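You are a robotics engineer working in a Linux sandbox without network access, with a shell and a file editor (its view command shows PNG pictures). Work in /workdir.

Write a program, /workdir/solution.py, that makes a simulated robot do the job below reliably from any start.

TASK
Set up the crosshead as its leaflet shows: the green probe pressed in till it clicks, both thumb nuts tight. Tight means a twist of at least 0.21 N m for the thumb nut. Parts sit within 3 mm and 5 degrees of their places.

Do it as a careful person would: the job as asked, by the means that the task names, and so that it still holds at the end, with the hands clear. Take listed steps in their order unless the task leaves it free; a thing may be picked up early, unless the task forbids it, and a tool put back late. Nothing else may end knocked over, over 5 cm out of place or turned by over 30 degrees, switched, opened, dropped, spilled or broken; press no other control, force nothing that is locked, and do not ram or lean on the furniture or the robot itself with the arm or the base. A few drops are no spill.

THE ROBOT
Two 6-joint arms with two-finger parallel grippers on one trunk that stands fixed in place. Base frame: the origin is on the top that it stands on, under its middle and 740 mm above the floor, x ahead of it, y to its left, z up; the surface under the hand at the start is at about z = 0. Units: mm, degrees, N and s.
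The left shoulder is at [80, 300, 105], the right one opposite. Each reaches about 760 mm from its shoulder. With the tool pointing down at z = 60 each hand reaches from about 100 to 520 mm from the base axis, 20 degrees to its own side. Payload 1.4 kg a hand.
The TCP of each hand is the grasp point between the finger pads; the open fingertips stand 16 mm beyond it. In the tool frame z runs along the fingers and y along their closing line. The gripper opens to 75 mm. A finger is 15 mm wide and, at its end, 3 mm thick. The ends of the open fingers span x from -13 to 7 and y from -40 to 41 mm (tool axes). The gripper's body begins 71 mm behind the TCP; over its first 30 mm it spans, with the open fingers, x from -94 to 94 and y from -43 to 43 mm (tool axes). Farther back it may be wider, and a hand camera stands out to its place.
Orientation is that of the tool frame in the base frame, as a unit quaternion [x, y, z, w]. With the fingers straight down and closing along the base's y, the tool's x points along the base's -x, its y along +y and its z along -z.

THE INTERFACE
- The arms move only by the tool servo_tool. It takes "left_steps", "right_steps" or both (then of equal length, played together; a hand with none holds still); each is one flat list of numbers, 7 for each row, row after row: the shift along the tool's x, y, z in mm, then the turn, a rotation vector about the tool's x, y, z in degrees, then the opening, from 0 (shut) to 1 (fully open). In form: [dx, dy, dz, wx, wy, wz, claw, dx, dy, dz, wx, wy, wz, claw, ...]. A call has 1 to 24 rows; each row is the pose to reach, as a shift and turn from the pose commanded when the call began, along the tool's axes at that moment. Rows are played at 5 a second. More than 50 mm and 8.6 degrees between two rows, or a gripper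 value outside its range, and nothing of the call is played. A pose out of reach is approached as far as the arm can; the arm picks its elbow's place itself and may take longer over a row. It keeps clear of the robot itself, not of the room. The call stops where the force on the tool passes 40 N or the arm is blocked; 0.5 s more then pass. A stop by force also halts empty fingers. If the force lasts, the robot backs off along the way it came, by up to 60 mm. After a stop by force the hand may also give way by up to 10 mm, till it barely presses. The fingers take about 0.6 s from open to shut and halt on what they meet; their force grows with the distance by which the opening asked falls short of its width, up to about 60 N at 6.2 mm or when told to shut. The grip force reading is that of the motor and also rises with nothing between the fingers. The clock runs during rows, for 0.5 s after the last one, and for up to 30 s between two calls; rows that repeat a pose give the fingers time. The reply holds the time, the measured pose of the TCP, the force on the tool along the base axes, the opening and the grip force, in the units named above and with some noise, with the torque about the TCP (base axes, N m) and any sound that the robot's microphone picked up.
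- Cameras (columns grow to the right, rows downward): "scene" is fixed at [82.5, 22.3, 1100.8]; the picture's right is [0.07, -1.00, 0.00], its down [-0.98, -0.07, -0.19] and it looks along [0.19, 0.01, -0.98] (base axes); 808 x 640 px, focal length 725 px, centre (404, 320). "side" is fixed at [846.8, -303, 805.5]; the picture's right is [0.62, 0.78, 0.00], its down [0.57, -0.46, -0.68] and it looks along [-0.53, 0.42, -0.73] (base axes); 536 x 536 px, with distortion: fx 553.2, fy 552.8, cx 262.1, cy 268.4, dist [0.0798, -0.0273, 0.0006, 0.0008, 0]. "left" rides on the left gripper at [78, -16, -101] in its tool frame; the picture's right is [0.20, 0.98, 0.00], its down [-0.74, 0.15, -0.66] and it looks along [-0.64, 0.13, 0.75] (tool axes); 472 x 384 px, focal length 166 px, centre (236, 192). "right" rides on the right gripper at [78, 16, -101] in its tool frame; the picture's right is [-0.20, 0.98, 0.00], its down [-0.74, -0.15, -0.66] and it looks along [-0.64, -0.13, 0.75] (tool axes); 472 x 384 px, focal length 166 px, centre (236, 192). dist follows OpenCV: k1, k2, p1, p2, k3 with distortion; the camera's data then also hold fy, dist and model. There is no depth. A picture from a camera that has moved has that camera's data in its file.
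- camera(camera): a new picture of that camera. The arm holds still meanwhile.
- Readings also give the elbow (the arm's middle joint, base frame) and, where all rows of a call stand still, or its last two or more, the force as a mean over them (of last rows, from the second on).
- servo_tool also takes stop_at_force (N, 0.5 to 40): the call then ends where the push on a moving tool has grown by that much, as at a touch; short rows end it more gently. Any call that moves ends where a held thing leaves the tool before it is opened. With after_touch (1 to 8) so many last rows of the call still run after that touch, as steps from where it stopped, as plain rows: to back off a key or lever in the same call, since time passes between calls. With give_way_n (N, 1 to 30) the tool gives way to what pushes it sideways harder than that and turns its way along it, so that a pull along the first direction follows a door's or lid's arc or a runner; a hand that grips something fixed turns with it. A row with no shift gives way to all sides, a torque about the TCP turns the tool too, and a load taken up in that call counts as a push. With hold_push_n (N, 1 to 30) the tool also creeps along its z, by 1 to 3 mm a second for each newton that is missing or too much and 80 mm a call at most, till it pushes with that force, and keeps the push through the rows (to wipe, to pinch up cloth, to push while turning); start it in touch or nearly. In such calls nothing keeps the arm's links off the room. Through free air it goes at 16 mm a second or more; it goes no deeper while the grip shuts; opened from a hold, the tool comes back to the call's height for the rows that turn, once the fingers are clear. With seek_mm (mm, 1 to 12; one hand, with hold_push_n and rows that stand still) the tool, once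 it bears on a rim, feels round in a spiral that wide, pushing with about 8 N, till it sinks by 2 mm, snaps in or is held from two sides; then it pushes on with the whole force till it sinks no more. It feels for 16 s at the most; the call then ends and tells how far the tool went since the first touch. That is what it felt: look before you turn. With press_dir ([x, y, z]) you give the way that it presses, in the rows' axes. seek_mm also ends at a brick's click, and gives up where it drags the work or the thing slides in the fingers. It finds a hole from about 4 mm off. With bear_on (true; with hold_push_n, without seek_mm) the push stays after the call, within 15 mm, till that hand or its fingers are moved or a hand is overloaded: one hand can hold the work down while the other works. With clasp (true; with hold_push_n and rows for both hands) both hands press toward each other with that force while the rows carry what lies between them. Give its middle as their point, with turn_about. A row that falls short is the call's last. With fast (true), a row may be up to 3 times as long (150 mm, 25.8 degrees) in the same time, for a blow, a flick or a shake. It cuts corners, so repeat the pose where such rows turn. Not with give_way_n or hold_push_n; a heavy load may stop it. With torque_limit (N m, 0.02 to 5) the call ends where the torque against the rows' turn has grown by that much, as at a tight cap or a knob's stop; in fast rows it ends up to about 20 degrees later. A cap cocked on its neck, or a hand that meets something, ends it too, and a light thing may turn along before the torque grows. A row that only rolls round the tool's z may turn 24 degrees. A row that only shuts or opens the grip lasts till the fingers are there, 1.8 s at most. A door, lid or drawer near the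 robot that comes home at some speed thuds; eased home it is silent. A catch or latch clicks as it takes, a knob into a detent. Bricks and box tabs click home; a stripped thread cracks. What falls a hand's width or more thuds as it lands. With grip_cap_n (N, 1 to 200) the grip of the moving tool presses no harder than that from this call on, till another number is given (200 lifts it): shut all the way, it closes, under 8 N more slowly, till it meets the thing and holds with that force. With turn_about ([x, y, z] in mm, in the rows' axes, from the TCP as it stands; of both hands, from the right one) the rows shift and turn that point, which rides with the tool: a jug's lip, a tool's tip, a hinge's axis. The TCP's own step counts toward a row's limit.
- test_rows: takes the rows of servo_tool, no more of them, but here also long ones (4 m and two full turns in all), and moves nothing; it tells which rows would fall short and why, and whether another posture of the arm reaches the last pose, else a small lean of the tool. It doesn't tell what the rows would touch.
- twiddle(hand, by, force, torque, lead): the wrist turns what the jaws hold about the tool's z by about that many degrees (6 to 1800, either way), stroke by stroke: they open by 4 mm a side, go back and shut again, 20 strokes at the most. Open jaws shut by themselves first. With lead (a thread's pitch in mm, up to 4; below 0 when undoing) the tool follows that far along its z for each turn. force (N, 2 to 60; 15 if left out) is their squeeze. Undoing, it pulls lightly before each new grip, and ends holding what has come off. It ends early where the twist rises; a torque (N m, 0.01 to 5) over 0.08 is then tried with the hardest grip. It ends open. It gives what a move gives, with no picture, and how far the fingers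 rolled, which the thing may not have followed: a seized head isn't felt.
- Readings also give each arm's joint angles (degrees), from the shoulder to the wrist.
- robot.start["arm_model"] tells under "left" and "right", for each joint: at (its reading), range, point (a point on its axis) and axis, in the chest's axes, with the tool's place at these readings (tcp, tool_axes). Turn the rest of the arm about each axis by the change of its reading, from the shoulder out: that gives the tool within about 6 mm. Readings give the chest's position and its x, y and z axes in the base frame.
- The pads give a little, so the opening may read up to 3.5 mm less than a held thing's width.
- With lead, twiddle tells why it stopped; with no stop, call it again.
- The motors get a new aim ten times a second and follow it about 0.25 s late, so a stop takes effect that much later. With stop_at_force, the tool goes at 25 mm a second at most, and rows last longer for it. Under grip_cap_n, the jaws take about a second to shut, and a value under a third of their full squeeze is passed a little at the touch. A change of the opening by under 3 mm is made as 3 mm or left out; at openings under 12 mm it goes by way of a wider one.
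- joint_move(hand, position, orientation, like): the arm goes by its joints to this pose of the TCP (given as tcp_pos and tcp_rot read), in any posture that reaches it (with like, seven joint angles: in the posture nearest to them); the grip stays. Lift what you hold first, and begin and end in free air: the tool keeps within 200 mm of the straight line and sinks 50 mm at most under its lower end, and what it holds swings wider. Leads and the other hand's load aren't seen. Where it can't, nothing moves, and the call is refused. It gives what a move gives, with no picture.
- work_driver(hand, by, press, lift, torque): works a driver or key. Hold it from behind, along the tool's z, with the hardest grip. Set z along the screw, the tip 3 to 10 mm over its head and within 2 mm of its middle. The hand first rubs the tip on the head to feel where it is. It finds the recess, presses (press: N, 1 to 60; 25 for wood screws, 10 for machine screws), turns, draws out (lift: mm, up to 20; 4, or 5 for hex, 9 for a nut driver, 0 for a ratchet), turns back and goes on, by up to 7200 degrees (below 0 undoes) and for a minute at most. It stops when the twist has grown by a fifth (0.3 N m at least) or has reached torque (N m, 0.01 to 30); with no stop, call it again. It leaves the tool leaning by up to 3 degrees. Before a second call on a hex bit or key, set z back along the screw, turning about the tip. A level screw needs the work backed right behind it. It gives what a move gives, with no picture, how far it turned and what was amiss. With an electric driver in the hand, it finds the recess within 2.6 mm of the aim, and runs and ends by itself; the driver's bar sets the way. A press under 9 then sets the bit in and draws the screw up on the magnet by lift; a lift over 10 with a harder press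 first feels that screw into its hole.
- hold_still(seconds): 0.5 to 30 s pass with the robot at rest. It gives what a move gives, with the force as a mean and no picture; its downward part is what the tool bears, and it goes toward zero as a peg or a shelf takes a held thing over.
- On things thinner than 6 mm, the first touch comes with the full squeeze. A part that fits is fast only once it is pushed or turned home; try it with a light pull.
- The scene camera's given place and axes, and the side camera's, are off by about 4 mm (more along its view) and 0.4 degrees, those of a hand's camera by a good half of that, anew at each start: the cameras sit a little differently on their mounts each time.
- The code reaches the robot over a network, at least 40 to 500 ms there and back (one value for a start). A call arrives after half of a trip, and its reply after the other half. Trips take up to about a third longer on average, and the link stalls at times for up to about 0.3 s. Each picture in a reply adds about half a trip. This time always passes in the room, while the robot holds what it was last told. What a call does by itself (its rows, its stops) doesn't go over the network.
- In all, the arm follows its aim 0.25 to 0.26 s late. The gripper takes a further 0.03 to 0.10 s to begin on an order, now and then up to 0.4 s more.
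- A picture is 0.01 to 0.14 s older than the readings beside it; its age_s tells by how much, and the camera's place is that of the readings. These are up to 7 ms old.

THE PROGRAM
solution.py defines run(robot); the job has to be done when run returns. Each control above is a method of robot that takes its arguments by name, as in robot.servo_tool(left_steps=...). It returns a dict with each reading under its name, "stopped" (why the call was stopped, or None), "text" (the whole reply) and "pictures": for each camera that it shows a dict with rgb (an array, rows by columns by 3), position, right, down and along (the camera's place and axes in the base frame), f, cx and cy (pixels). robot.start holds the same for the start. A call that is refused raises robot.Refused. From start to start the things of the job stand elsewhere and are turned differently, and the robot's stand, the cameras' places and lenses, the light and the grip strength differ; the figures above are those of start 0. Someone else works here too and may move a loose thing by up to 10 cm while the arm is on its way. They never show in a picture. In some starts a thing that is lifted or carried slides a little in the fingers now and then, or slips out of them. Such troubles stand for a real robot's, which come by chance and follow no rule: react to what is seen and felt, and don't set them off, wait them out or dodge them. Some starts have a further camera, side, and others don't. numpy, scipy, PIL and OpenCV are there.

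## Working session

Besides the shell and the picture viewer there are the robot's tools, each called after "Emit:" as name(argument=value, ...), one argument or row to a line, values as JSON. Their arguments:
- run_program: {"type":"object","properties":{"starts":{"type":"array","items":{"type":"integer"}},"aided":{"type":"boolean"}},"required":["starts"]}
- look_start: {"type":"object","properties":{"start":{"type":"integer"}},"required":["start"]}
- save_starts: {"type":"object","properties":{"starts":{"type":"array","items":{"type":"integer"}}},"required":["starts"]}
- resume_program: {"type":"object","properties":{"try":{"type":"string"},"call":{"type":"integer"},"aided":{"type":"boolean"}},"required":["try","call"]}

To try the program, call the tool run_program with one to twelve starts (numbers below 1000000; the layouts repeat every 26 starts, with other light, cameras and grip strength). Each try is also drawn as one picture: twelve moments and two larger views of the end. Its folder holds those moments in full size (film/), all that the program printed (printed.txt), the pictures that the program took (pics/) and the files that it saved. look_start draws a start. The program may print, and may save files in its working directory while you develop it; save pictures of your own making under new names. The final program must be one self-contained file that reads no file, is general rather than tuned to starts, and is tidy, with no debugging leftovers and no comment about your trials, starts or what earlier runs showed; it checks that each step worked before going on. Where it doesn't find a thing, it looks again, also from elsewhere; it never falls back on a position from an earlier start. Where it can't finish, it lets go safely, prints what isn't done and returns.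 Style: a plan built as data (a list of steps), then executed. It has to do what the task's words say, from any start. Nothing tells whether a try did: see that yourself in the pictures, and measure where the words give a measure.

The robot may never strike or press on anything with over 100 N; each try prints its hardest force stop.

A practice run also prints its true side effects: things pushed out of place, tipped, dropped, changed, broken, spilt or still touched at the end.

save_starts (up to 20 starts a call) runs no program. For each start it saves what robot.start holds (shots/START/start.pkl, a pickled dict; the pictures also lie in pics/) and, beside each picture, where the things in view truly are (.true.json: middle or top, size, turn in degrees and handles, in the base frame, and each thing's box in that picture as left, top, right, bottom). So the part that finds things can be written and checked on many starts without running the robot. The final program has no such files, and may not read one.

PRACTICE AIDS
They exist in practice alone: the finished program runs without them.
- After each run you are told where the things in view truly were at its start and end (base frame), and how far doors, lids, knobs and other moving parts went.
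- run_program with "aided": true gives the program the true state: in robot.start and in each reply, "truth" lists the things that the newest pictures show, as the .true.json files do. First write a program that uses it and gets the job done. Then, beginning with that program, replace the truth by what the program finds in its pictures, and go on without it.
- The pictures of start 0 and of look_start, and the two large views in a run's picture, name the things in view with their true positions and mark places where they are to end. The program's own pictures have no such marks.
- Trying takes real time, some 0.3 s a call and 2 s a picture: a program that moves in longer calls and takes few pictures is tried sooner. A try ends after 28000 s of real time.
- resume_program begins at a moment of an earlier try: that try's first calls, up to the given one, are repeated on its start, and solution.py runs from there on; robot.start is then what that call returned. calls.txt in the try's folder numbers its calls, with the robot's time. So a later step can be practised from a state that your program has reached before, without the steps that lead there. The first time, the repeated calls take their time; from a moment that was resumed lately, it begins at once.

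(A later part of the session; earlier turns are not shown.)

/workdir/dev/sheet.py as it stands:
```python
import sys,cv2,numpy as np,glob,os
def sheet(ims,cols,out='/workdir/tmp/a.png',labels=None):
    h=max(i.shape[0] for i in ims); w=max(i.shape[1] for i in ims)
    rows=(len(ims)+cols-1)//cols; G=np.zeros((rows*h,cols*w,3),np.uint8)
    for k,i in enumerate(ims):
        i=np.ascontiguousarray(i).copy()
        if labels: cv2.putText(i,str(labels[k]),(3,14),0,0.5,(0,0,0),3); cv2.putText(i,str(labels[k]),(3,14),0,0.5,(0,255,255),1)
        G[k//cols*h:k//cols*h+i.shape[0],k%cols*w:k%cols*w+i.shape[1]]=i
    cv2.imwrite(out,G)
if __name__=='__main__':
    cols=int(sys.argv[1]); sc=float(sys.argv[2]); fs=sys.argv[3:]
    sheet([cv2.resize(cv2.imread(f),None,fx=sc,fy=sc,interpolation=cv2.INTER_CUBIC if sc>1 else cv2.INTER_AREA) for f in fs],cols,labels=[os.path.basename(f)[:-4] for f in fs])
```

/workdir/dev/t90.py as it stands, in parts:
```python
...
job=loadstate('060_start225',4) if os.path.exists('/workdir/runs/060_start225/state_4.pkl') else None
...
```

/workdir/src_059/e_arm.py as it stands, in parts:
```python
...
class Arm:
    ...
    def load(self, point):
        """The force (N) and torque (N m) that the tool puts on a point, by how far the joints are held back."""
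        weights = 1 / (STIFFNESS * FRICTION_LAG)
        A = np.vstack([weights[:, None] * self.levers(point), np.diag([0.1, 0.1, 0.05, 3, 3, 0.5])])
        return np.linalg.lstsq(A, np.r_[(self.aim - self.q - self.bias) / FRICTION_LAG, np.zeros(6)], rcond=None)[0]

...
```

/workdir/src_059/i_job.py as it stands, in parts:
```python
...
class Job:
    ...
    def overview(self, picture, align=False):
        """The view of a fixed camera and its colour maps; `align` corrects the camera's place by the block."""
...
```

```bash
cd /workdir; cat >> dev/lib.py <<'E'
def with_table(job,run,k=1):
    f=sorted(glob.glob('/workdir/runs/%s/pics/*_scene.png'%run))[k]
    P=json.load(open(f[:-3]+'json')); P['rgb']=cv2.imread(f)[:,:,::-1].copy()
    view,maps=job.overview(P); job.table=(view,maps['table'].copy()); job.first_view=view
E
sed -i "s/^print(\[(t.kind.*/with_table(job,'060_start225')/" dev/t90.py; time python dev/t90.py
```

```text
sleeve 139
(-68, 0, 71.0)
   left
   (130, [(0.8, 303), (0.7, 3790)])
   (135, [(inf, 0), (0.7, 2549)])
   (140, [(inf, 0), (0.7, 2177)])
   (145, [(inf, 0), (0.7, 1034)])
   (150, [(inf, 0), (8.6, 274)])
   (155, [(inf, 0), (inf, 0)])
   (160, [(inf, 0), (inf, 0)])
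   (165, [(inf, 0), (inf, 0)])
   (-140, [(inf, 0), (inf, 0)])
   (-135, [(inf, 0), (inf, 0)])
   (-130, [(inf, 0), (2.0, 1101)])
   (-125, [(inf, 0), (2.0, 2359)])
   (-120, [(9.7, 256), (2.0, 3049)])
   (-115, [(2.1, 306), (1.6, 4104)])
   (-110, [(2.1, 415), (1.4, 5455)])
(0, 0, 40.0)
   left
   (130, [(0.8, 306), (0.7, 3811)])
   (135, [(inf, 0), (0.7, 2561)])
   (140, [(inf, 0), (0.7, 2198)])
   (145, [(inf, 0), (0.7, 1048)])
   (150, [(inf, 0), (8.6, 280)])
   (155, [(inf, 0), (inf, 0)])
   (160, [(inf, 0), (inf, 0)])
   (165, [(inf, 0), (inf, 0)])
   (-140, [(inf, 0), (inf, 0)])
   (-135, [(inf, 0), (inf, 0)])
   (-130, [(inf, 0), (2.0, 1136)])
   (-125, [(inf, 0), (2.0, 2427)])
   (-120, [(9.7, 266), (2.0, 3113)])
   (-115, [(2.1, 321), (1.6, 4188)])
   (-110, [(2.1, 428), (1.4, 5560)])
carrier 143
(-68, 0, 71.0)
   left
   (130, [(0.7, 439), (0.6, 5658)])
   (135, [(0.7, 402), (0.6, 5131)])
   (140, [(0.7, 340), (0.7, 3831)])
   (145, [(7.9, 281), (0.7, 3444)])
   (150, [(inf, 0), (0.7, 2298)])
   (155, [(inf, 0), (0.7, 1194)])
   (160, [(inf, 0), (0.7, 980)])
   (165, [(inf, 0), (inf, 0)])
   (-140, [(inf, 0), (1.9, 2513)])
   (-135, [(inf, 0), (1.9, 2885)])
   (-130, [(6.6, 336), (1.8, 4268)])
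   (-125, [(2.0, 405), (1.4, 4694)])
   (-120, [(2.0, 499), (1.2, 6169)])
   (-115, [(2.0, 555), (1.0, 6729)])
   (-110, [(1.8, 587), (0.9, 8236)])
(0, 0, 40.0)
   left
   (130, [(0.7, 442), (0.6, 5677)])
   (135, [(0.7, 404), (0.6, 5153)])
   (140, [(0.7, 343), (0.7, 3852)])
   (145, [(7.9, 284), (0.7, 3467)])
   (150, [(inf, 0), (0.7, 2319)])
   (155, [(inf, 0), (0.7, 1206)])
   (160, [(inf, 0), (0.7, 994)])
   (165, [(inf, 0), (inf, 0)])
   (-140, [(inf, 0), (1.9, 2572)])
   (-135, [(inf, 0), (1.9, 2943)])
   (-130, [(6.6, 345), (1.8, 4356)])
   (-125, [(2.0, 415), (1.4, 4774)])
   (-120, [(2.0, 513), (1.2, 6280)])
   (-115, [(2.0, 567), (1.0, 6811)])
   (-110, [(1.8, 595), (0.9, 8346)])
die 184
(-68, 0, 71.0)
   left
   (130, [(0.7, 384), (0.7, 5021)])
   (135, [(0.7, 329), (0.7, 3740)])
   (140, [(7.3, 272), (0.7, 3350)])
   (145, [(inf, 0), (0.7, 2223)])
   (150, [(inf, 0), (0.7, 1971)])
   (155, [(inf, 0), (0.7, 959)])
   (160, [(inf, 0), (8.5, 273)])
   (165, [(inf, 0), (inf, 0)])
   (-140, [(inf, 0), (2.0, 1304)])
   (-135, [(inf, 0), (1.8, 1937)])
   (-130, [(inf, 0), (1.6, 3013)])
   (-125, [(9.3, 367), (1.3, 4518)])
   (-120, [(1.9, 438), (1.1, 4894)])
   (-115, [(1.9, 537), (1.0, 6556)])
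   (-110, [(1.6, 571), (0.9, 6968)])
(0, 0, 40.0)
   left
   (130, [(0.7, 387), (0.7, 5042)])
   (135, [(0.7, 331), (0.7, 3760)])
   (140, [(7.3, 275), (0.7, 3370)])
   (145, [(inf, 0), (0.7, 2245)])
   (150, [(inf, 0), (0.7, 1991)])
   (155, [(inf, 0), (0.7, 973)])
   (160, [(inf, 0), (8.5, 276)])
   (165, [(inf, 0), (inf, 0)])
   (-140, [(inf, 0), (2.0, 1337)])
   (-135, [(inf, 0), (1.8, 1985)])
   (-130, [(inf, 0), (1.6, 3076)])
   (-125, [(9.3, 378), (1.3, 4610)])
   (-120, [(1.9, 452), (1.1, 4976)])
   (-115, [(1.9, 552), (1.0, 6664)])
   (-110, [(1.6, 582), (0.9, 7057)])
nut 185
(-68, 0, 71.0)
   left
   (130, [(0.7, 396), (0.6, 5137)])
   (135, [(0.7, 336), (0.6, 3830)])
   (140, [(8.3, 277), (0.7, 3440)])
   (145, [(inf, 0), (0.7, 2274)])
   (150, [(inf, 0), (0.7, 1740)])
   (155, [(inf, 0), (0.7, 979)])
   (160, [(inf, 0), (inf, 0)])
   (165, [(inf, 0), (inf, 0)])
   (-140, [(inf, 0), (1.8, 1317)])
   (-135, [(inf, 0), (1.7, 1609)])
   (-130, [(inf, 0), (1.4, 3031)])
   (-125, [(inf, 0), (1.2, 3358)])
   (-120, [(2.1, 444), (1.1, 4938)])
   (-115, [(1.7, 515), (0.9, 5356)])
   (-110, [(1.4, 575), (0.8, 6997)])
(0, 0, 40.0)
   left
   (130, [(0.7, 399), (0.6, 5158)])
   (135, [(0.7, 339), (0.6, 3854)])
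   (140, [(8.3, 280), (0.7, 3462)])
   (145, [(inf, 0), (0.7, 2299)])
   (150, [(inf, 0), (0.7, 1756)])
   (155, [(inf, 0), (0.7, 995)])
   (160, [(inf, 0), (inf, 0)])
   (165, [(inf, 0), (inf, 0)])
   (-140, [(inf, 0), (1.8, 1353)])
   (-135, [(inf, 0), (1.7, 1646)])
   (-130, [(inf, 0), (1.4, 3104)])
   (-125, [(inf, 0), (1.2, 3416)])
   (-120, [(2.1, 458), (1.1, 5022)])
   (-115, [(1.7, 530), (0.9, 5422)])
   (-110, [(1.4, 585), (0.8, 7082)])
real	6m3.449s
user	6m43.964s
sys	0m32.657s
```

```bash
cd /workdir; grep -n "tilt -135" runs/060_start225/log.txt | head; n=$(grep -n "tilt -135" runs/060_start225/log.txt | head -1 | cut -d: -f1); sed -n "$n,\$p" runs/060_start225/log.txt | grep -v "swept\|anchored" | cut -c1-260 | head -70
```

```text
615:1085 t1716 hold sleeve right 4.48 tilt -135 [-3.89  0.   34.11] 80 bank -0.00
829:1483 t2335 hold sleeve right 4.48 tilt -135 [-3.89  0.   34.11] 80 bank 0.00
1085 t1716 hold sleeve right 4.48 tilt -135 [-3.89  0.   34.11] 80 bank -0.00
1090 t1732 #177 locate sleeve agree 0.89 n 72
1090 t1732 sighted sleeve [161.39 144.12  39.96] [161.37 144.06  39.99] 0.88
1092 t1734 #178 locate sleeve agree 0.82 n 63
1092 t1734 sighted sleeve [159.89 145.25  39.94] [159.75 145.19  39.99] 0.81
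1096 t1739 at grasp [ 0.85  0.3   0.42 -0.02  0.19  0.13] [-0.3 -1.  -0.9]
1097 t1741 shut 53.20 60.20 [ 0.91  0.19  0.49  0.14  0.21 -0.07] [0.08 0.18 0.61]
1099 t1742 #179 grip sleeve agree 0.62 n 47
1101 t1742 set down [280. -60.  40.] 180.00 [99 99 99 99 99 99 99 99 99 99 99 99 99 99 99 99 99 99 99 99 99 99 99 99 99 99 99 99]
1103 t1757 unsteady [-2.41 -0.96  0.13]
1105 t1758 unsteady [-2.31 -1.06 -0.07]
1107 t1759 #180 grip sleeve agree 0.72 n 44
1113 t1768 hold sleeve right 3.71 tilt 152 [ 2.92  0.   34.54] -230 bank -0.00
1115 t1775 #181 locate sleeve agree 0.67 n 81
1115 t1775 sighted sleeve [279.08 -57.88  42.05] [280.22 -57.14  40.  ] 0.64
1117 t1776 #182 locate sleeve agree 0.77 n 65
1117 t1776 sighted sleeve [280.69 -58.84  40.42] [280.3  -59.4   40.01] 0.73
1120 t1780 at grasp [-0.01 -0.26  0.23 -0.09 -0.08 -0.03] [-0.5 -0.1  0.4]
1121 t1782 shut 52.00 59.90 [-0.37  0.19  0.72 -0.09 -0.04 -0.02] [-0.21  0.53  0.86]
1123 t1784 #183 grip sleeve agree 0.58 n 65
1123 t1784 #184 slid sleeve agree 0.73 n 55
1126 t1784 set down [280. -60.  40.] -60.00 [99 99 99 99 99 99 99 99 99 99 99 99 99 99 99 99 99 99 99 99 99 99 99 99 99 99 99 99]
1128 t1796 #185 grip sleeve agree 0.63 n 67
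1135 t1805 hold sleeve right 3.72 tilt 152 [ 2.92  0.   34.54] -230 bank -0.00
1137 t1808 #186 locate sleeve agree 0.73 n 81
1137 t1808 sighted sleeve [279.5  -57.42  42.22] [280.42 -56.89  40.  ] 0.68
1139 t1810 #187 locate sleeve agree 0.77 n 64
1139 t1810 sighted sleeve [280.92 -59.06  42.16] [280.99 -58.99  40.01] 0.70
1144 t1816 at grasp [ 0.24 -0.69 -0.4  -0.01 -0.02  0.32] [ 0.3 -0.1 -0.2]
1145 t1817 shut 53.20 59.90 [-0.03 -0.57  0.03 -0.09 -0.08  0.01] [-0.97 -0.61  0.19]
1147 t1819 #188 grip sleeve agree 0.63 n 65
1152 t1819 set down [280. -60.  40.] -60.00 [99 99 99 99 99 99 99 99 99 99 99 99 99 99 99 99 99 99 99 99 99 99 99 99 99 99]
1154 t1831 #189 grip sleeve agree 0.57 n 65
1154 t1831 #190 slid sleeve agree 0.72 n 65
1163 t1843 hold sleeve right 3.71 tilt 152 [ 2.92  0.   34.54] -230 bank -0.00
1165 t1846 #191 locate sleeve agree 0.73 n 81
1165 t1846 sighted sleeve [279.69 -58.6   40.01] [279.75 -58.57  40.  ] 0.70
1167 t1848 #192 locate sleeve agree 0.78 n 65
1167 t1848 sighted sleeve [279.95 -60.88  41.67] [280.06 -60.77  40.01] 0.70
1170 t1851 at grasp [ 0.68 -0.57  0.73 -0.44  0.22  0.03] [-0.1  0.6  1.1]
1171 t1853 shut 53.40 59.90 [ 0.51 -0.33  0.66 -0.38  0.22 -0.06] [-0.6   1.38  0.71]
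1173 t1855 #193 grip sleeve agree 0.60 n 66
1173 t1855 #194 slid sleeve agree 0.73 n 63
1179 t1855 set down [280. -60.  40.] -60.00 [99 99 99 99 99 99 99 99 99 99 99 99 99 99 99 99 99 99 99 99 99 99 99 99 99 99 99]
1181 t1867 #195 grip sleeve agree 0.63 n 65
1189 t1877 hold sleeve right 3.72 tilt 152 [ 2.92  0.   34.54] -230 bank -0.00
1191 t1880 #196 locate sleeve agree 0.69 n 81
1191 t1880 sighted sleeve [280.86 -57.21  39.6 ] [280.77 -57.25  40.  ] 0.67
1193 t1882 #197 locate sleeve agree 0.75 n 64
1193 t1882 sighted sleeve [280.89 -59.09  41.82] [280.68 -59.17  40.01] 0.69
1196 t1886 at grasp [ 0.13 -0.28 -0.37 -0.14 -0.09 -0.07] [-1.1 -0.5 -0.7]
1197 t1887 shut 52.00 60.20 [-0.27 -0.3  -0.28  0.05 -0.17  0.11] [0.48 1.91 1.03]
1199 t1889 #198 grip sleeve agree 0.62 n 65
1204 t1889 set down [280. -60.  40.] -60.00 [99 99 99 99 99 99 99 99 99 99 99 99 99 99 99 99 99 99 99 99 99 99 99 99 99 99]
1206 t1901 #199 grip sleeve agree 0.64 n 67
1214 t1911 hold sleeve right 3.72 tilt 152 [ 2.92  0.   34.54] -230 bank -0.00
1216 t1914 #200 locate sleeve agree 0.63 n 81
1216 t1914 sighted sleeve [280.02 -58.26  42.15] [281.28 -57.61  39.99] 0.62
1218 t1916 #201 locate sleeve agree 0.81 n 67
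1218 t1916 sighted sleeve [281.37 -58.85  41.29] [281.37 -58.76  40.02] 0.74
1222 t1920 at grasp [ 0.64  0.54 -0.39  0.27 -0.22 -0.  ] [0.5 0.6 0.6]
1223 t1922 shut 53.20 59.90 [ 0.28  0.4  -0.03  0.25 -0.13  0.15] [-0.6   0.01  0.67]
1225 t1924 #202 grip sleeve agree 0.62 n 67
1228 t1924 set down [280. -60.  40.] -60.00 [99 99 99 99 99 99 99 99 99 99 99 99 99 99 99 99 99 99 99 99 99 99 99 99 99 99 99]
1230 t1936 #203 grip sleeve agree 0.64 n 65
1239 t1948 hold sleeve right 3.72 tilt 152 [ 2.92  0.   34.54] -230 bank -0.00
1241 t1951 #204 locate sleeve agree 0.65 n 81
1241 t1951 sighted sleeve [281.04 -58.31  39.22] [280.95 -58.36  39.99] 0.62
1243 t1953 #205 locate sleeve agree 0.78 n 65
1243 t1953 sighted sleeve [280.21 -60.15  42.15] [280.25 -60.05  40.02] 0.77
```

```bash
cd /workdir; sed -n 1,125p src/b_shapes.py; sed -n 100,203p src/f_survey.py
```

```text
# ---------------------------------------------------------------- shapes


@dataclass
class Shape:
    """A solid made of upright cones and boxes, with the edges by which it is seen.

    A rim's or an outline's last number tells whether the picture is brighter
    outside it (1), inside it (-1) or either (0).
    """

    cones: tuple = ()     # x, y, z0, z1, r0, r1
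    boxes: tuple = ()     # x, y, z0, z1, half x, half y
    bores: tuple = ()     # x, y, z0, z1, r
    rims: tuple = ()      # x, y, z, r, contrast
    outlines: tuple = ()  # z, half x, half y, contrast
    flanks: tuple = ()    # z0, z1, r0, r1
    under: tuple = ()     # z, r: rims that count only in a view from the side or from below
    spacing: float = 2.5

    def __post_init__(self):
        edges = [(np.zeros((0, 3)), np.zeros((0, 3)), 0)]
        for x, y, z, r, contrast in self.rims:
            out = spokes(int(np.clip(6.3 * r / self.spacing, 10, 48)))
            edges.append(((x, y, z) + r * out, np.cross(UP, out), contrast))
        for z, a, b, contrast in self.outlines:
            for out, half, length in zip(spokes(4), (a, b, a, b), (b, a, b, a)):
                along = np.cross(UP, out)
                s = np.linspace(2 - length, length - 2, int(length / self.spacing))[:, None]
                edges.append((z * UP + half * out + s * along, along + 0 * s, contrast))
        self.points = np.vstack([e[0] for e in edges])
        self.tangents = np.vstack([e[1] for e in edges])
        self.contrasts = np.concatenate([np.full(len(e[0]), e[2]) for e in edges])
        self.radius = max([np.hypot(c[0], c[1]) + max(c[4:]) for c in self.cones]
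                          + [np.hypot(abs(b[0]) + b[4], abs(b[1]) + b[5]) for b in self.boxes])
        self.height = max(s[3] for s in (*self.cones, *self.boxes))
        self.middle, self.reach = UP * self.height / 2, np.hypot(self.radius, self.height / 2)
        self.pieces = [np.vstack([(x, y, z0) + r0 * spokes(8), (x, y, z1) + r1 * spokes(8)])
                       for x, y, z0, z1, r0, r1 in self.cones]
        self.pieces += [lattice(x + np.linspace(-a, a, 7), (y - b, y, y + b), (z0, z1)) for x, y, z0, z1, a, b in self.boxes]
        self.hull = np.vstack(self.pieces)

    def distance(self, points):
        """How far points of the shape's frame lie outside it."""
        x, y, z = np.moveaxis(points, -1, 0)
        d = np.full(x.shape, 1e3)
        for cx, cy, z0, z1, r0, r1 in self.cones:
            r = r0 + (r1 - r0) * np.clip((z - z0) / (z1 - z0), 0, 1)
            d = np.minimum(d, corner(np.hypot(x - cx, y - cy) - r, np.maximum(z0 - z, z - z1)))
        for cx, cy, z0, z1, a, b in self.boxes:
            side = corner(np.abs(x - cx) - a, np.abs(y - cy) - b)
            d = np.minimum(d, corner(side, np.maximum(z0 - z, z - z1)))
        for cx, cy, z0, z1, r in self.bores:
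            d = np.maximum(d, -np.maximum(np.hypot(x - cx, y - cy) - r, np.maximum(z0 - z, z - z1)))
        return d

    def edges(self, eye):
        """Edge points, their tangents and contrasts, as seen from a point of the shape's frame."""
        points, tangents = [self.points], [self.tangents]
        for z, r in self.under if eye[2] - self.height < 0.4 * np.hypot(eye[0], eye[1]) else ():
            points.append(r * spokes(24) + z * UP)
            tangents.append(np.cross(UP, spokes(24)))
        for z0, z1, r0, r1 in self.flanks:
            slope = (r1 - r0) / (z1 - z0)
            cosine = (r0 + slope * (eye[2] - z0)) / max(np.hypot(eye[0], eye[1]), 1e-6)
            if abs(cosine) >= 1:
                continue
            s = np.linspace(1, z1 - z0 - 1, max(2, int(1.3 * (z1 - z0) / self.spacing)))[:, None]
            for sign in (1, -1):
                out = about(2, bearing(eye) + sign * np.degrees(np.arccos(cosine)))[:, 0]
                points.append((r0 + slope * s) * out + (z0 + s) * UP)
                tangents.append(unit(UP + slope * out) + 0 * s)
        points = np.vstack(points)
        return points, np.vstack(tangents), np.r_[self.contrasts, np.zeros(len(points) - len(self.points))]


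def corner(a, b):
    return np.hypot(np.maximum(a, 0), np.maximum(b, 0)) + np.minimum(np.maximum(a, b), 0)


def turned_shape(steps, bores=(), rims=(), flanks=(), under=(), spacing=2.0):
    """A shape of revolution: steps are (z0, z1, r0, r1), bores (z0, z1, r), rims (z, r)."""
    return Shape(cones=[(0, 0, *s) for s in steps], bores=[(0, 0, *b) for b in bores],
                 rims=[(0, 0, z, r, 0) for z, r in rims], flanks=flanks, under=under, spacing=spacing)


TOP = 70.0
STUD_TOP = TOP + 80
HEATER_HOLES = [(40, 40), (40, -40), (-40, 40), (-40, -40)]
STUDS = [(0, 42), (0, -42)]
PROBE_HOLE = (-42, 0)

BLOCK = Shape(
    cones=[(x, y, TOP, STUD_TOP, 4, 4) for x, y in STUDS] + [(x, y, 10, 15, 7, 7) for x in (-61, 61) for y in (-74, 74)],
    boxes=[(0, 0, 0, 10, 73, 85.3), (0, 0, 0, TOP, 58, 58), (75, 0, 12, TOP - 2, 17, 26)],
    bores=[(0, 0, TOP - 30, TOP + 1, 21.7), (*PROBE_HOLE, TOP - 26, TOP + 1, 2.6)]
    + [(x, y, TOP - 38, TOP + 1, 5) for x, y in HEATER_HOLES],
    rims=[(0, 0, TOP, 21.7, 1), (*PROBE_HOLE, TOP, 2.56, 1)]
    + [(x, y, TOP, 4.92, 1) for x, y in HEATER_HOLES],
    outlines=[(TOP, 58, 58, -1), (10, 73, 85.3, 0)])

SHAPES = {
    "sleeve": turned_shape([(0, 30, 21, 21), (30, 40, 27, 27)], [(29, 41, 12.5)], [(39.3, 27), (40, 13.1)],
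                           under=[(0.4, 20.8), (30.4, 26.8)]),
    "guider": turned_shape([(0, 10, 12, 12), (10, 20, 15, 15), (20, 43, 11.1, 2.9)], [],
                           [(0.6, 11.6), (10.8, 14.4), (20.2, 14.8), (20.8, 10.9), (43, 3.1)],
                           [(0, 10, 12, 12), (10, 20, 14.7, 14.7), (20, 43, 11.1, 3)]),
    "ring": turned_shape([(0, 16, 27, 27)], [(-1, 17, 15.6)], [(0.4, 26.8), (0.2, 15.7), (15.5, 26.9), (16, 15.9)],
                         [(0, 16, 26.7, 26.7)]),
    "carrier": turned_shape([(0, 5, 15, 15), (5, 22, 27, 27)], [(-1, 23, 11.5), (12, 23, 16.5)],
                            [(5.7, 26.3), (21.7, 26.7), (21.7, 16.3)], [(5, 22, 26.6, 26.6)], [(0.2, 14.8)]),
    "die": turned_shape([(0, 17, 16, 16), (17, 26, 9, 9)], [], [(17, 16), (26, 8.6), (26, 2.3)], under=[(0.4, 15.8)]),
    "heater": turned_shape([(0, 37, 4.8, 4.8), (37, 58, 8, 8)], [], [(0.8, 4.7), (37.9, 8), (57.4, 8.1), (58.4, 4.5)],
                           [(1, 37, 4.85, 4.85), (38, 57, 8, 8)], spacing=1.5),
    "probe": turned_shape([(0, 2, 1.1, 2.3), (2, 24, 2.3, 2.3), (24, 46, 6.8, 6.8)], [],
                          [(0, 1.1), (24.1, 6.8), (46, 6.8)], [(2, 24, 2.25, 2.25), (24, 46, 6.9, 6.9)], spacing=1.5),
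    "plate": Shape(boxes=[(0, 0, 0, 10, 58, 21)], bores=[(0, 0, -1, 11, 10.5), (42, 0, -1, 11, 4.6), (-42, 0, -1, 11, 4.6)],
                   rims=[(0, 0, 10, 10.5, 0), (42, 0, 10, 4.6, 0), (-42, 0, 10, 4.6, 0)],
                   outlines=[(10, 58, 21, 0), (0, 58, 21, 0)]),
    "collar": turned_shape([(0, 9, 11, 11)], [(-1, 10, 4.4)], [(8.8, 11), (9, 4.4)],
                           under=[(0.2, 11), (0, 4.4)], spacing=1.5),
    "nut": turned_shape([(0, 4, 8, 8), (4, 14, 15, 15)], [(-1, 15, 4)], [(5.5, 14), (13.7, 14.5), (14.5, 3.9)],
                        [(4, 13, 14.5, 14.5)], [(0.2, 8), (0, 3.9)]),
}

                            ("blue", border(10, 67, 79), 0.5), ("table", border(10, 100, 94), 0.8),
                            ("face", border(TOP, 54, 54), 1)], yaws=range(0, 180, 5), stride=4)
RACK_LOOK = Look("rack", [("warm", lattice((-12, 12), np.linspace(-98, 98, 8), [44]), 1),
                          ("table", border(30, 34, 116), 0.8)], yaws=range(0, 180, 4), stride=5)
LEAFLET_LOOK = Look("leaflet", [("white", lattice([0], np.linspace(-200, 200, 9), (8, 50)), 0.8),
                                ("table", lattice([0], np.linspace(-200, 200, 9), (-10, -25)), 0.9),
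                                ("table", lattice([0], (-235, -222, 222, 235), (5, 20, 35)), 0.9),
                                ("hole", lattice([0], np.linspace(-190, 190, 20), np.linspace(20, 160, 8)), 0.12)],
                    LEANING, range(0, 360, 3), 8)


def likeness(view, maps, look, places, yaw):
    """Of many places on the table, those where a thing of this look may stand, with their scores."""
    scores, eye = np.ones(len(places)), inverse(view.T)
    for material, points, share in look.zones:
        local = carry(flat(0, 0, yaw) @ look.rest, points) @ eye[:3, :3].T
        value = sample(maps[material], view.pixels(carry(eye, places)[:, None] + local)).mean(1) / share
        scores = scores * (np.minimum(value, 1) + 0.1 * value) / 1.1
        places, scores = places[scores > 0.25], scores[scores > 0.25]
        if not len(places):
            break
    return places, scores


def spot(view, maps, look, count=8):
    """The best places for a look, as (score, pose), best first."""
    material, points, _ = look.zones[0]
    anchor = carry(look.rest, points[0])
    rows, columns = np.nonzero(maps[material] > 0.5)
    hits = view.on_level(np.c_[columns, rows].astype(float), anchor[2])
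    hits = hits[(np.abs(hits[:, 0] - 350) < 550) & (np.abs(hits[:, 1]) < 1100)]
    cells = np.round(hits[:, :2] / look.stride) @ (1, 1j)
    hits = hits[np.unique(cells, return_index=True)[1]]
    hits = hits[near_table(view, maps, hits, look)]
    found = []
    for yaw in look.yaws if len(hits) else ():
        places, scores = likeness(view, maps, look, hits - about(2, yaw) @ anchor, yaw)
        found += [(score, place, yaw) for score, place in zip(scores, places)]
    best = []
    for score, place, yaw in sorted(found, key=lambda f: -f[0]):
        T = flat(place[0], place[1], yaw) @ look.rest
        if all(norm(T[:2, 3] - other[:2, 3]) > 15 for _, other in best):
            best.append((score, T))
        if len(best) == count:
            break
    return best


def near_table(view, maps, points, look):
    """Which points show close enough to the table's colour to be the rim of a thing."""
    away = cv2.distanceTransform((maps["ground"] < 0.75).astype(np.uint8), cv2.DIST_L2, 3)
    return sample(away, view.project(points)) * norm(points - view.T[:3, 3], axis=1) / view.focal[0] < 15 + 8 * look.stride


def blank(view, maps, thing):
    """Takes a known thing out of the colour maps, but for the block's base, against which parts still show."""
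    for piece in thing.shape.pieces[:1 if thing.kind == "leaflet" else None]:
        if piece[:, 2].max() > 10 or thing.kind != "block":
            outline = cv2.convexHull(view.project(carry(thing.T, piece)).round().astype(np.int32))
            for name, m in maps.items():
                cv2.fillConvexPoly(m, outline, 0.7 * (name in BACKDROPS))


def spot_parts(view, maps, looks, hiders):
    """What may be loose parts of these looks."""
    for look in looks:
        shape, spread = shape_of(look.kind, look.rest), np.array([3, 3, 0, 0, 0, 5 * (len(look.yaws) > 1)])
        for score, T in spot(view, maps, look, 14):
            options = dict(pivot=pose(p=T[:3, 3]), others=hiders)
            fit = fit_shape(view, shape, T, spread, **options)
            if score > 0.6 > fit.agreement:
                fit = search_shape(view, shape, T, spread, shifts(T, 4, 1), 0.8, 2, reaches=(1.5, 1.5), **options)
            yield Thing(look.kind, shape, fit.T, trust=score * min(1, fit.agreement / 0.7))


def rest_seen(view, part, tilt, hiders):
    """The part as it fits a close view best, near its known place, if it rests at a tilt; the trust tells how well."""
    offsets, spread = pose(p=lattice(range(-24, 25, 2), range(-24, 25, 2), [0])), np.array([20, 20, 5, 1, 1, 6])
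    rest, found = resting(part.kind, tilt), []
    shape = shape_of(part.kind, rest)
    for yaw in range(0, 360, 10) if tilt % 180 else (0,):
        T = flat(*part.centre[:2], yaw) @ rest
        T = search_shape(view, shape, T, spread, offsets @ T, 1.5, 1, pivot=level(T), others=hiders).T
        fit = fit_shape(view, shape, T, spread, level(T), others=hiders, reaches=(2, 1.5))
        T = flat(*carry(fit.T, shape.middle)[:2], bearing(fit.T[:, 2]) if tilt % 180 else 0) @ rest
        handicap = 0.08 if tilt % 180 else 0.02 * (tilt > 0)
        found.append(Thing(part.kind, shape, T, trust=fit.agreement * min(1, fit.count / 40) - handicap))
    return max(found, key=lambda t: t.trust)


def shows_bare(view, maps, part, hiders):
    """Whether a view shows bare table where a part should be."""
    look = min((look for look in LOOKS + FALLEN_LOOKS if look.kind == part.kind), key=lambda k: abs(k.rest - part.T)[2, 2])
    points = (carry(part.T, look.zones[0][1])[:, None] + circles(0, 0, 6)[11:]).reshape(-1, 3)
    uv = view.project(points)
    if not view.inside(uv).all() or sample(maps["table"], uv).mean() < 0.9:
        return False
    return not view.hidden(points[::13], hiders, 5).any()


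def overlap(a, b):
    """Whether two things stand too close to be both real."""
    inner = carry(inverse(a.T) @ b.T, (b.shape.hull - b.shape.middle) * 0.7 + b.shape.middle)
    return a.shape.distance(inner).min() < 0 or norm((a.place - b.place)[:2]) < (32 if a.kind == b.kind else 15)
```

```bash
cd /workdir; sed -n "829,\$p" runs/060_start225/log.txt | grep -v "swept\|anchored" | cut -c1-330 | head -60
```

```text
1483 t2335 hold sleeve right 4.48 tilt -135 [-3.89  0.   34.11] 80 bank 0.00
1488 t2351 #243 locate sleeve agree 0.91 n 73
1488 t2351 sighted sleeve [158.3  144.9   39.93] [158.27 144.83  39.99] 0.90
1490 t2354 #244 locate sleeve agree 0.83 n 63
1490 t2354 sighted sleeve [159.23 144.88  39.89] [159.1  144.77  39.97] 0.84
1493 t2357 at grasp [ 0.51 -0.1   0.    0.    0.13  0.18] [0.2 1.1 0.7]
1494 t2359 shut 52.50 59.70 [ 1.23 -0.13 -0.46 -0.05  0.32 -0.13] [-0.53 -0.27  0.64]
1496 t2361 #245 grip sleeve agree 0.76 n 48
1497 t2361 set down [201.55 -23.29  20.78] -31.00 [99 99 99 99 99 99 99 25.85 99 99 99 99 99 99 24.31 99 99 99 99 99 99 99 99 99 26.93 99 99 99]
1499 t2374 #246 grip sleeve agree 0.74 n 45
1507 t2384 hold sleeve right 17.70 tilt 68 [ 6.7   0.   37.08] -30 65 bank 0.00
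1510 t2392 unsteady [-2.32  0.01  1.73]
1512 t2394 unsteady [-2.37 -0.08  1.64]
1514 t2395 unsteady [-2.37 -0.08  1.64]
1515 t2396 #247 locate sleeve agree 0.35 n 90
1515 t2396 #248 locate sleeve agree 0.35 n 89
1515 t2396 TROUBLE the sleeve is not where it was seen
1520 t2408 found 15 of 15 ('heater', 1.15, [308.0, -171.0]) ('heater', 1.15, [521.0, 120.0]) ('heater', 1.15, [364.0, 74.0]) ('heater', 1.15, [359.0, 15.0]) ('carrier', 1.11, [297.0, 535.0]) ('guider', 1.06, [514.0, 336.0]) ('die', 1.04, [176.0, 258.0]) ('nut', 1.03, [207.0, 52.0]) ('collar', 1.03, [622.0, -40.0]) ('nut', 1.03, 
1523 t2418 found 15 of 15 ('heater', 1.15, [308.0, -171.0]) ('heater', 1.15, [521.0, 120.0]) ('heater', 1.15, [364.0, 74.0]) ('heater', 1.15, [359.0, 15.0]) ('carrier', 1.11, [297.0, 535.0]) ('guider', 1.06, [514.0, 336.0]) ('die', 1.04, [177.0, 258.0]) ('nut', 1.03, [207.0, 52.0]) ('nut', 1.03, [306.0, 64.0]) ('collar', 1.03, [
1526 t2433 STOPPED stopped in row 18 (right hand): the force on the tool passed its limit at 40 N (the readings are from after the stop); the commanded pose is now the measured one
1526 t2433 TROUBLE the right arm fell short: stopped in row 18 (right hand): the force on the tool passed its limit at 40 N (the readings are from after the stop); the commanded pose is now the measured one
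1531 t2442 found 15 of 15 ('heater', 1.15, [308.0, -171.0]) ('heater', 1.15, [521.0, 120.0]) ('heater', 1.15, [363.0, 74.0]) ('heater', 1.15, [359.0, 15.0]) ('carrier', 1.11, [297.0, 535.0]) ('guider', 1.06, [514.0, 336.0]) ('die', 1.04, [176.0, 258.0]) ('nut', 1.03, [306.0, 64.0]) ('nut', 1.03, [207.0, 52.0]) ('collar', 1.03, [
1534 t2457 examined sleeve (0.44, [682.0, -301.0, 0.0], 0) (0.41, [649.0, -302.0, 21.0], -9) (0.45, [677.0, -305.0, 40.0], 0)
1536 t2459 examined sleeve (0.62, [666.0, -304.0, 0.0], 0) (0.41, [658.0, -281.0, 21.0], -78) (0.52, [676.0, -307.0, 40.0], 0)
1536 t2459 hold sleeve right 4.80 tilt 40 [ 3.08  0.   35.54] 0 bank 0.00
1538 t2463 #249 locate sleeve agree 0.58 n 89
1538 t2463 #250 locate sleeve agree 0.59 n 89
1538 t2463 sighted sleeve [ 667.83 -304.56    0.88] [ 669.2  -305.3     0.01] 0.57
1540 t2465 #251 locate sleeve agree 0.70 n 87
1540 t2465 sighted sleeve [ 668.13 -308.03    0.26] [ 668.64 -307.75    0.02] 0.70
1544 t2469 at grasp [-0.49 -0.29 -0.44 -0.    0.06  0.06] [5.2 0.5 0.6]
1545 t2470 shut 0.00 41.30 [-1.39 -0.67 -2.39  0.21  0.14  0.  ] [-1.67  0.02  0.76]
1545 t2470 TROUBLE the fingers missed the sleeve
1550 t2483 found 15 of 15 ('heater', 1.15, [308.0, -171.0]) ('heater', 1.15, [521.0, 120.0]) ('heater', 1.15, [363.0, 74.0]) ('heater', 1.15, [359.0, 15.0]) ('carrier', 1.12, [297.0, 535.0]) ('guider', 1.06, [514.0, 336.0]) ('die', 1.04, [176.0, 258.0]) ('collar', 1.03, [622.0, -40.0]) ('nut', 1.03, [306.0, 64.0]) ('nut', 1.03, 
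1553 t2497 examined sleeve (0.59, [666.0, -308.0, 0.0], 0) (0.32, [645.0, -316.0, 21.0], 20) (0.42, [676.0, -304.0, 40.0], 0)
1555 t2500 unsteady [-0.72  1.14  2.19]
1557 t2501 examined sleeve (0.51, [691.0, -308.0, 0.0], 0) (0.35, [646.0, -322.0, 21.0], 18) (0.4, [676.0, -310.0, 40.0], 0)
1557 t2501 hold sleeve right 5.76 tilt 45 [ 3.89  0.   35.89] -30 bank 0.00
1559 t2506 #252 locate sleeve agree 0.59 n 89
1559 t2506 #253 locate sleeve agree 0.58 n 89
1559 t2506 sighted sleeve [ 668.72 -297.35    1.61] [ 671.08 -299.14    0.01] 0.56
1561 t2509 #254 locate sleeve agree 0.48 n 102
1561 t2509 #255 locate sleeve agree 0.49 n 102
1561 t2509 TROUBLE the sleeve is not where it was seen
1565 t2519 END real 3105
```

```bash
cd /workdir; ls runs/060_start225/ | grep -v "^f0\|^f1\|^f2" | head -40; ls runs/060_start225/f247* runs/060_start225/f248* runs/060_start225/f246*; python dev/sheet.py 3 1 runs/060_start225/f246.jpg runs/060_start225/f247.jpg runs/060_start225/f248.jpg; sed -n "829,\$p" runs/060_start225/log.txt | grep -n "1520 t2408" | sed 's/.*\(.\{300\}\)$/\1/'; grep -n "t2408 found\|t2418 found\|t2442 found" runs/060_start225/log.txt | grep -o "('sleeve'[^)]*)"; sed -n '/^1523 t2418/,/^1531/p' runs/060_start225/log.txt | cut -c1-200; grep -n "^152[3-7]" runs/060_start225/calls.txt | cut -c1-300
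```

```text
calls.txt
film
film.png
fits.pkl
log.txt
pics
printed.txt
solution.py
state_0.pkl
state_1.pkl
state_2.pkl
state_3.pkl
state_4.pkl
state_5.pkl
runs/060_start225/f246.jpg
runs/060_start225/f247.jpg
runs/060_start225/f248.jpg
06, [514.0, 336.0]) ('die', 1.04, [176.0, 258.0]) ('nut', 1.03, [207.0, 52.0]) ('collar', 1.03, [622.0, -40.0]) ('nut', 1.03, [306.0, 64.0]) ('plate', 1.03, [494.0, 231.0]) ('collar', 1.02, [421.0, 97.0]) ('ring', 0.84, [343.0, 369.0]) ('sleeve', 0.61, [671.0, -295.0]) ('probe', 0.58, [472.0, 94.0])
('sleeve', 0.61, [671.0, -295.0])
('sleeve', 0.61, [671.0, -295.0])
('sleeve', 0.61, [669.0, -289.0])
1523 t2418 found 15 of 15 ('heater', 1.15, [308.0, -171.0]) ('heater', 1.15, [521.0, 120.0]) ('heater', 1.15, [364.0, 74.0]) ('heater', 1.15, [359.0, 15.0]) ('carrier', 1.11, [297.0, 535.0]) ('guider'
1525 t2429 swept left [  0.49 -14.97  57.22 -30.3   90.24   0.1 ] [ 0.21 -0.11  0.25 -0.42  0.18  0.13] [ 0.9  -0.91 -0.39] False
1526 t2433 STOPPED stopped in row 18 (right hand): the force on the tool passed its limit at 40 N (the readings are from after the stop); the commanded pose is now the measured one
1526 t2433 swept right [-51.42   3.81  68.17  74.09  95.98   4.42] [ 0.62 -0.02  0.34 -0.04  0.54  0.58] [-317.33 -241.14  128.72] False
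1526 t2433 TROUBLE the right arm fell short: stopped in row 18 (right hand): the force on the tool passed its limit at 40 N (the readings are from after the stop); the commanded pose is now the measur
1527 t2434 anchored False [-50.85   3.76  68.44  73.74  96.63   5.01] [-50.8    3.79  68.51  74.04  96.52   5.  ]
1528 t2436 swept right [-74.9  -35.19  88.68  80.7   89.67  -0.25] [ 0.32 -0.03 -0.14  0.46  0.67  0.63] [ 1.05 -0.02 -2.35] False
1529 t2437 anchored False [  0.07 -15.39  57.57 -30.43  90.21   1.05] [  0.7  -15.27  57.75 -30.65  90.52   0.48]
1530 t2442 swept left [-75.11 -35.61  88.97  80.51  90.03   0.35] [ 0.12  0.12 -0.23  0.35  0.1  -0.18] [-0.26 -0.65 -2.33] False
1531 t2442 found 15 of 15 ('heater', 1.15, [308.0, -171.0]) ('heater', 1.15, [521.0, 120.0]) ('heater', 1.15, [363.0, 74.0]) ('heater', 1.15, [359.0, 15.0]) ('carrier', 1.11, [297.0, 535.0]) ('guider'
1523:1523 2418.3 s camera
1524:1524 2427.7 s servo_tool
1525:1525 2429.2 s servo_tool
1526:1526 2433.3 s servo_tool
1527:1527 2434.2 s joint_move
```

View /workdir/tmp/a.png

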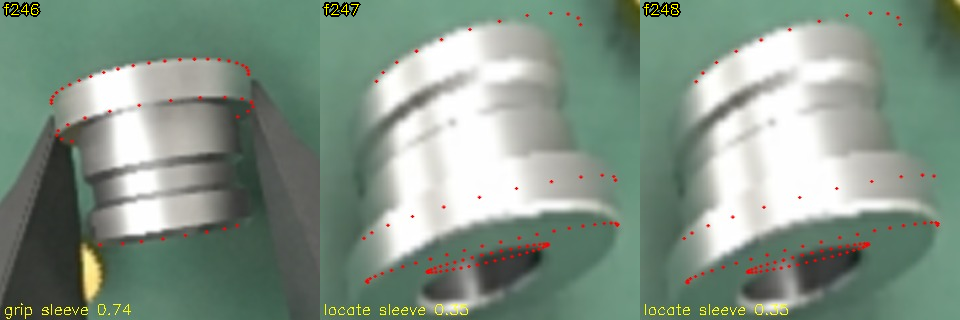

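```bash
cd /workdir; ls runs/060_start225/pics | grep scene.png | tail -3; f=$(ls runs/060_start225/pics/*scene.png | tail -4 | head -1); python dev/sheet.py 2 1 $f runs/060_start225/f251.jpg; cat runs/060_start225/printed.txt | tail -5 | cut -c1-400
```

```text
633_scene.png
636_scene.png
894_scene.png
Stopped: the sleeve is not where it was seen. Not done: fit the sleeve, fit the guider, fit the ring, fit the carrier, fit the die, fit the heater, fit the heater, fit the heater, fit the heater, fit the probe, press the probe in, fit the plate, fit the collar, fit the collar, check the collar, fit the nut, run the nut down, check the collar, fit the nut, run the nut down, tighten the nut, tighten
```

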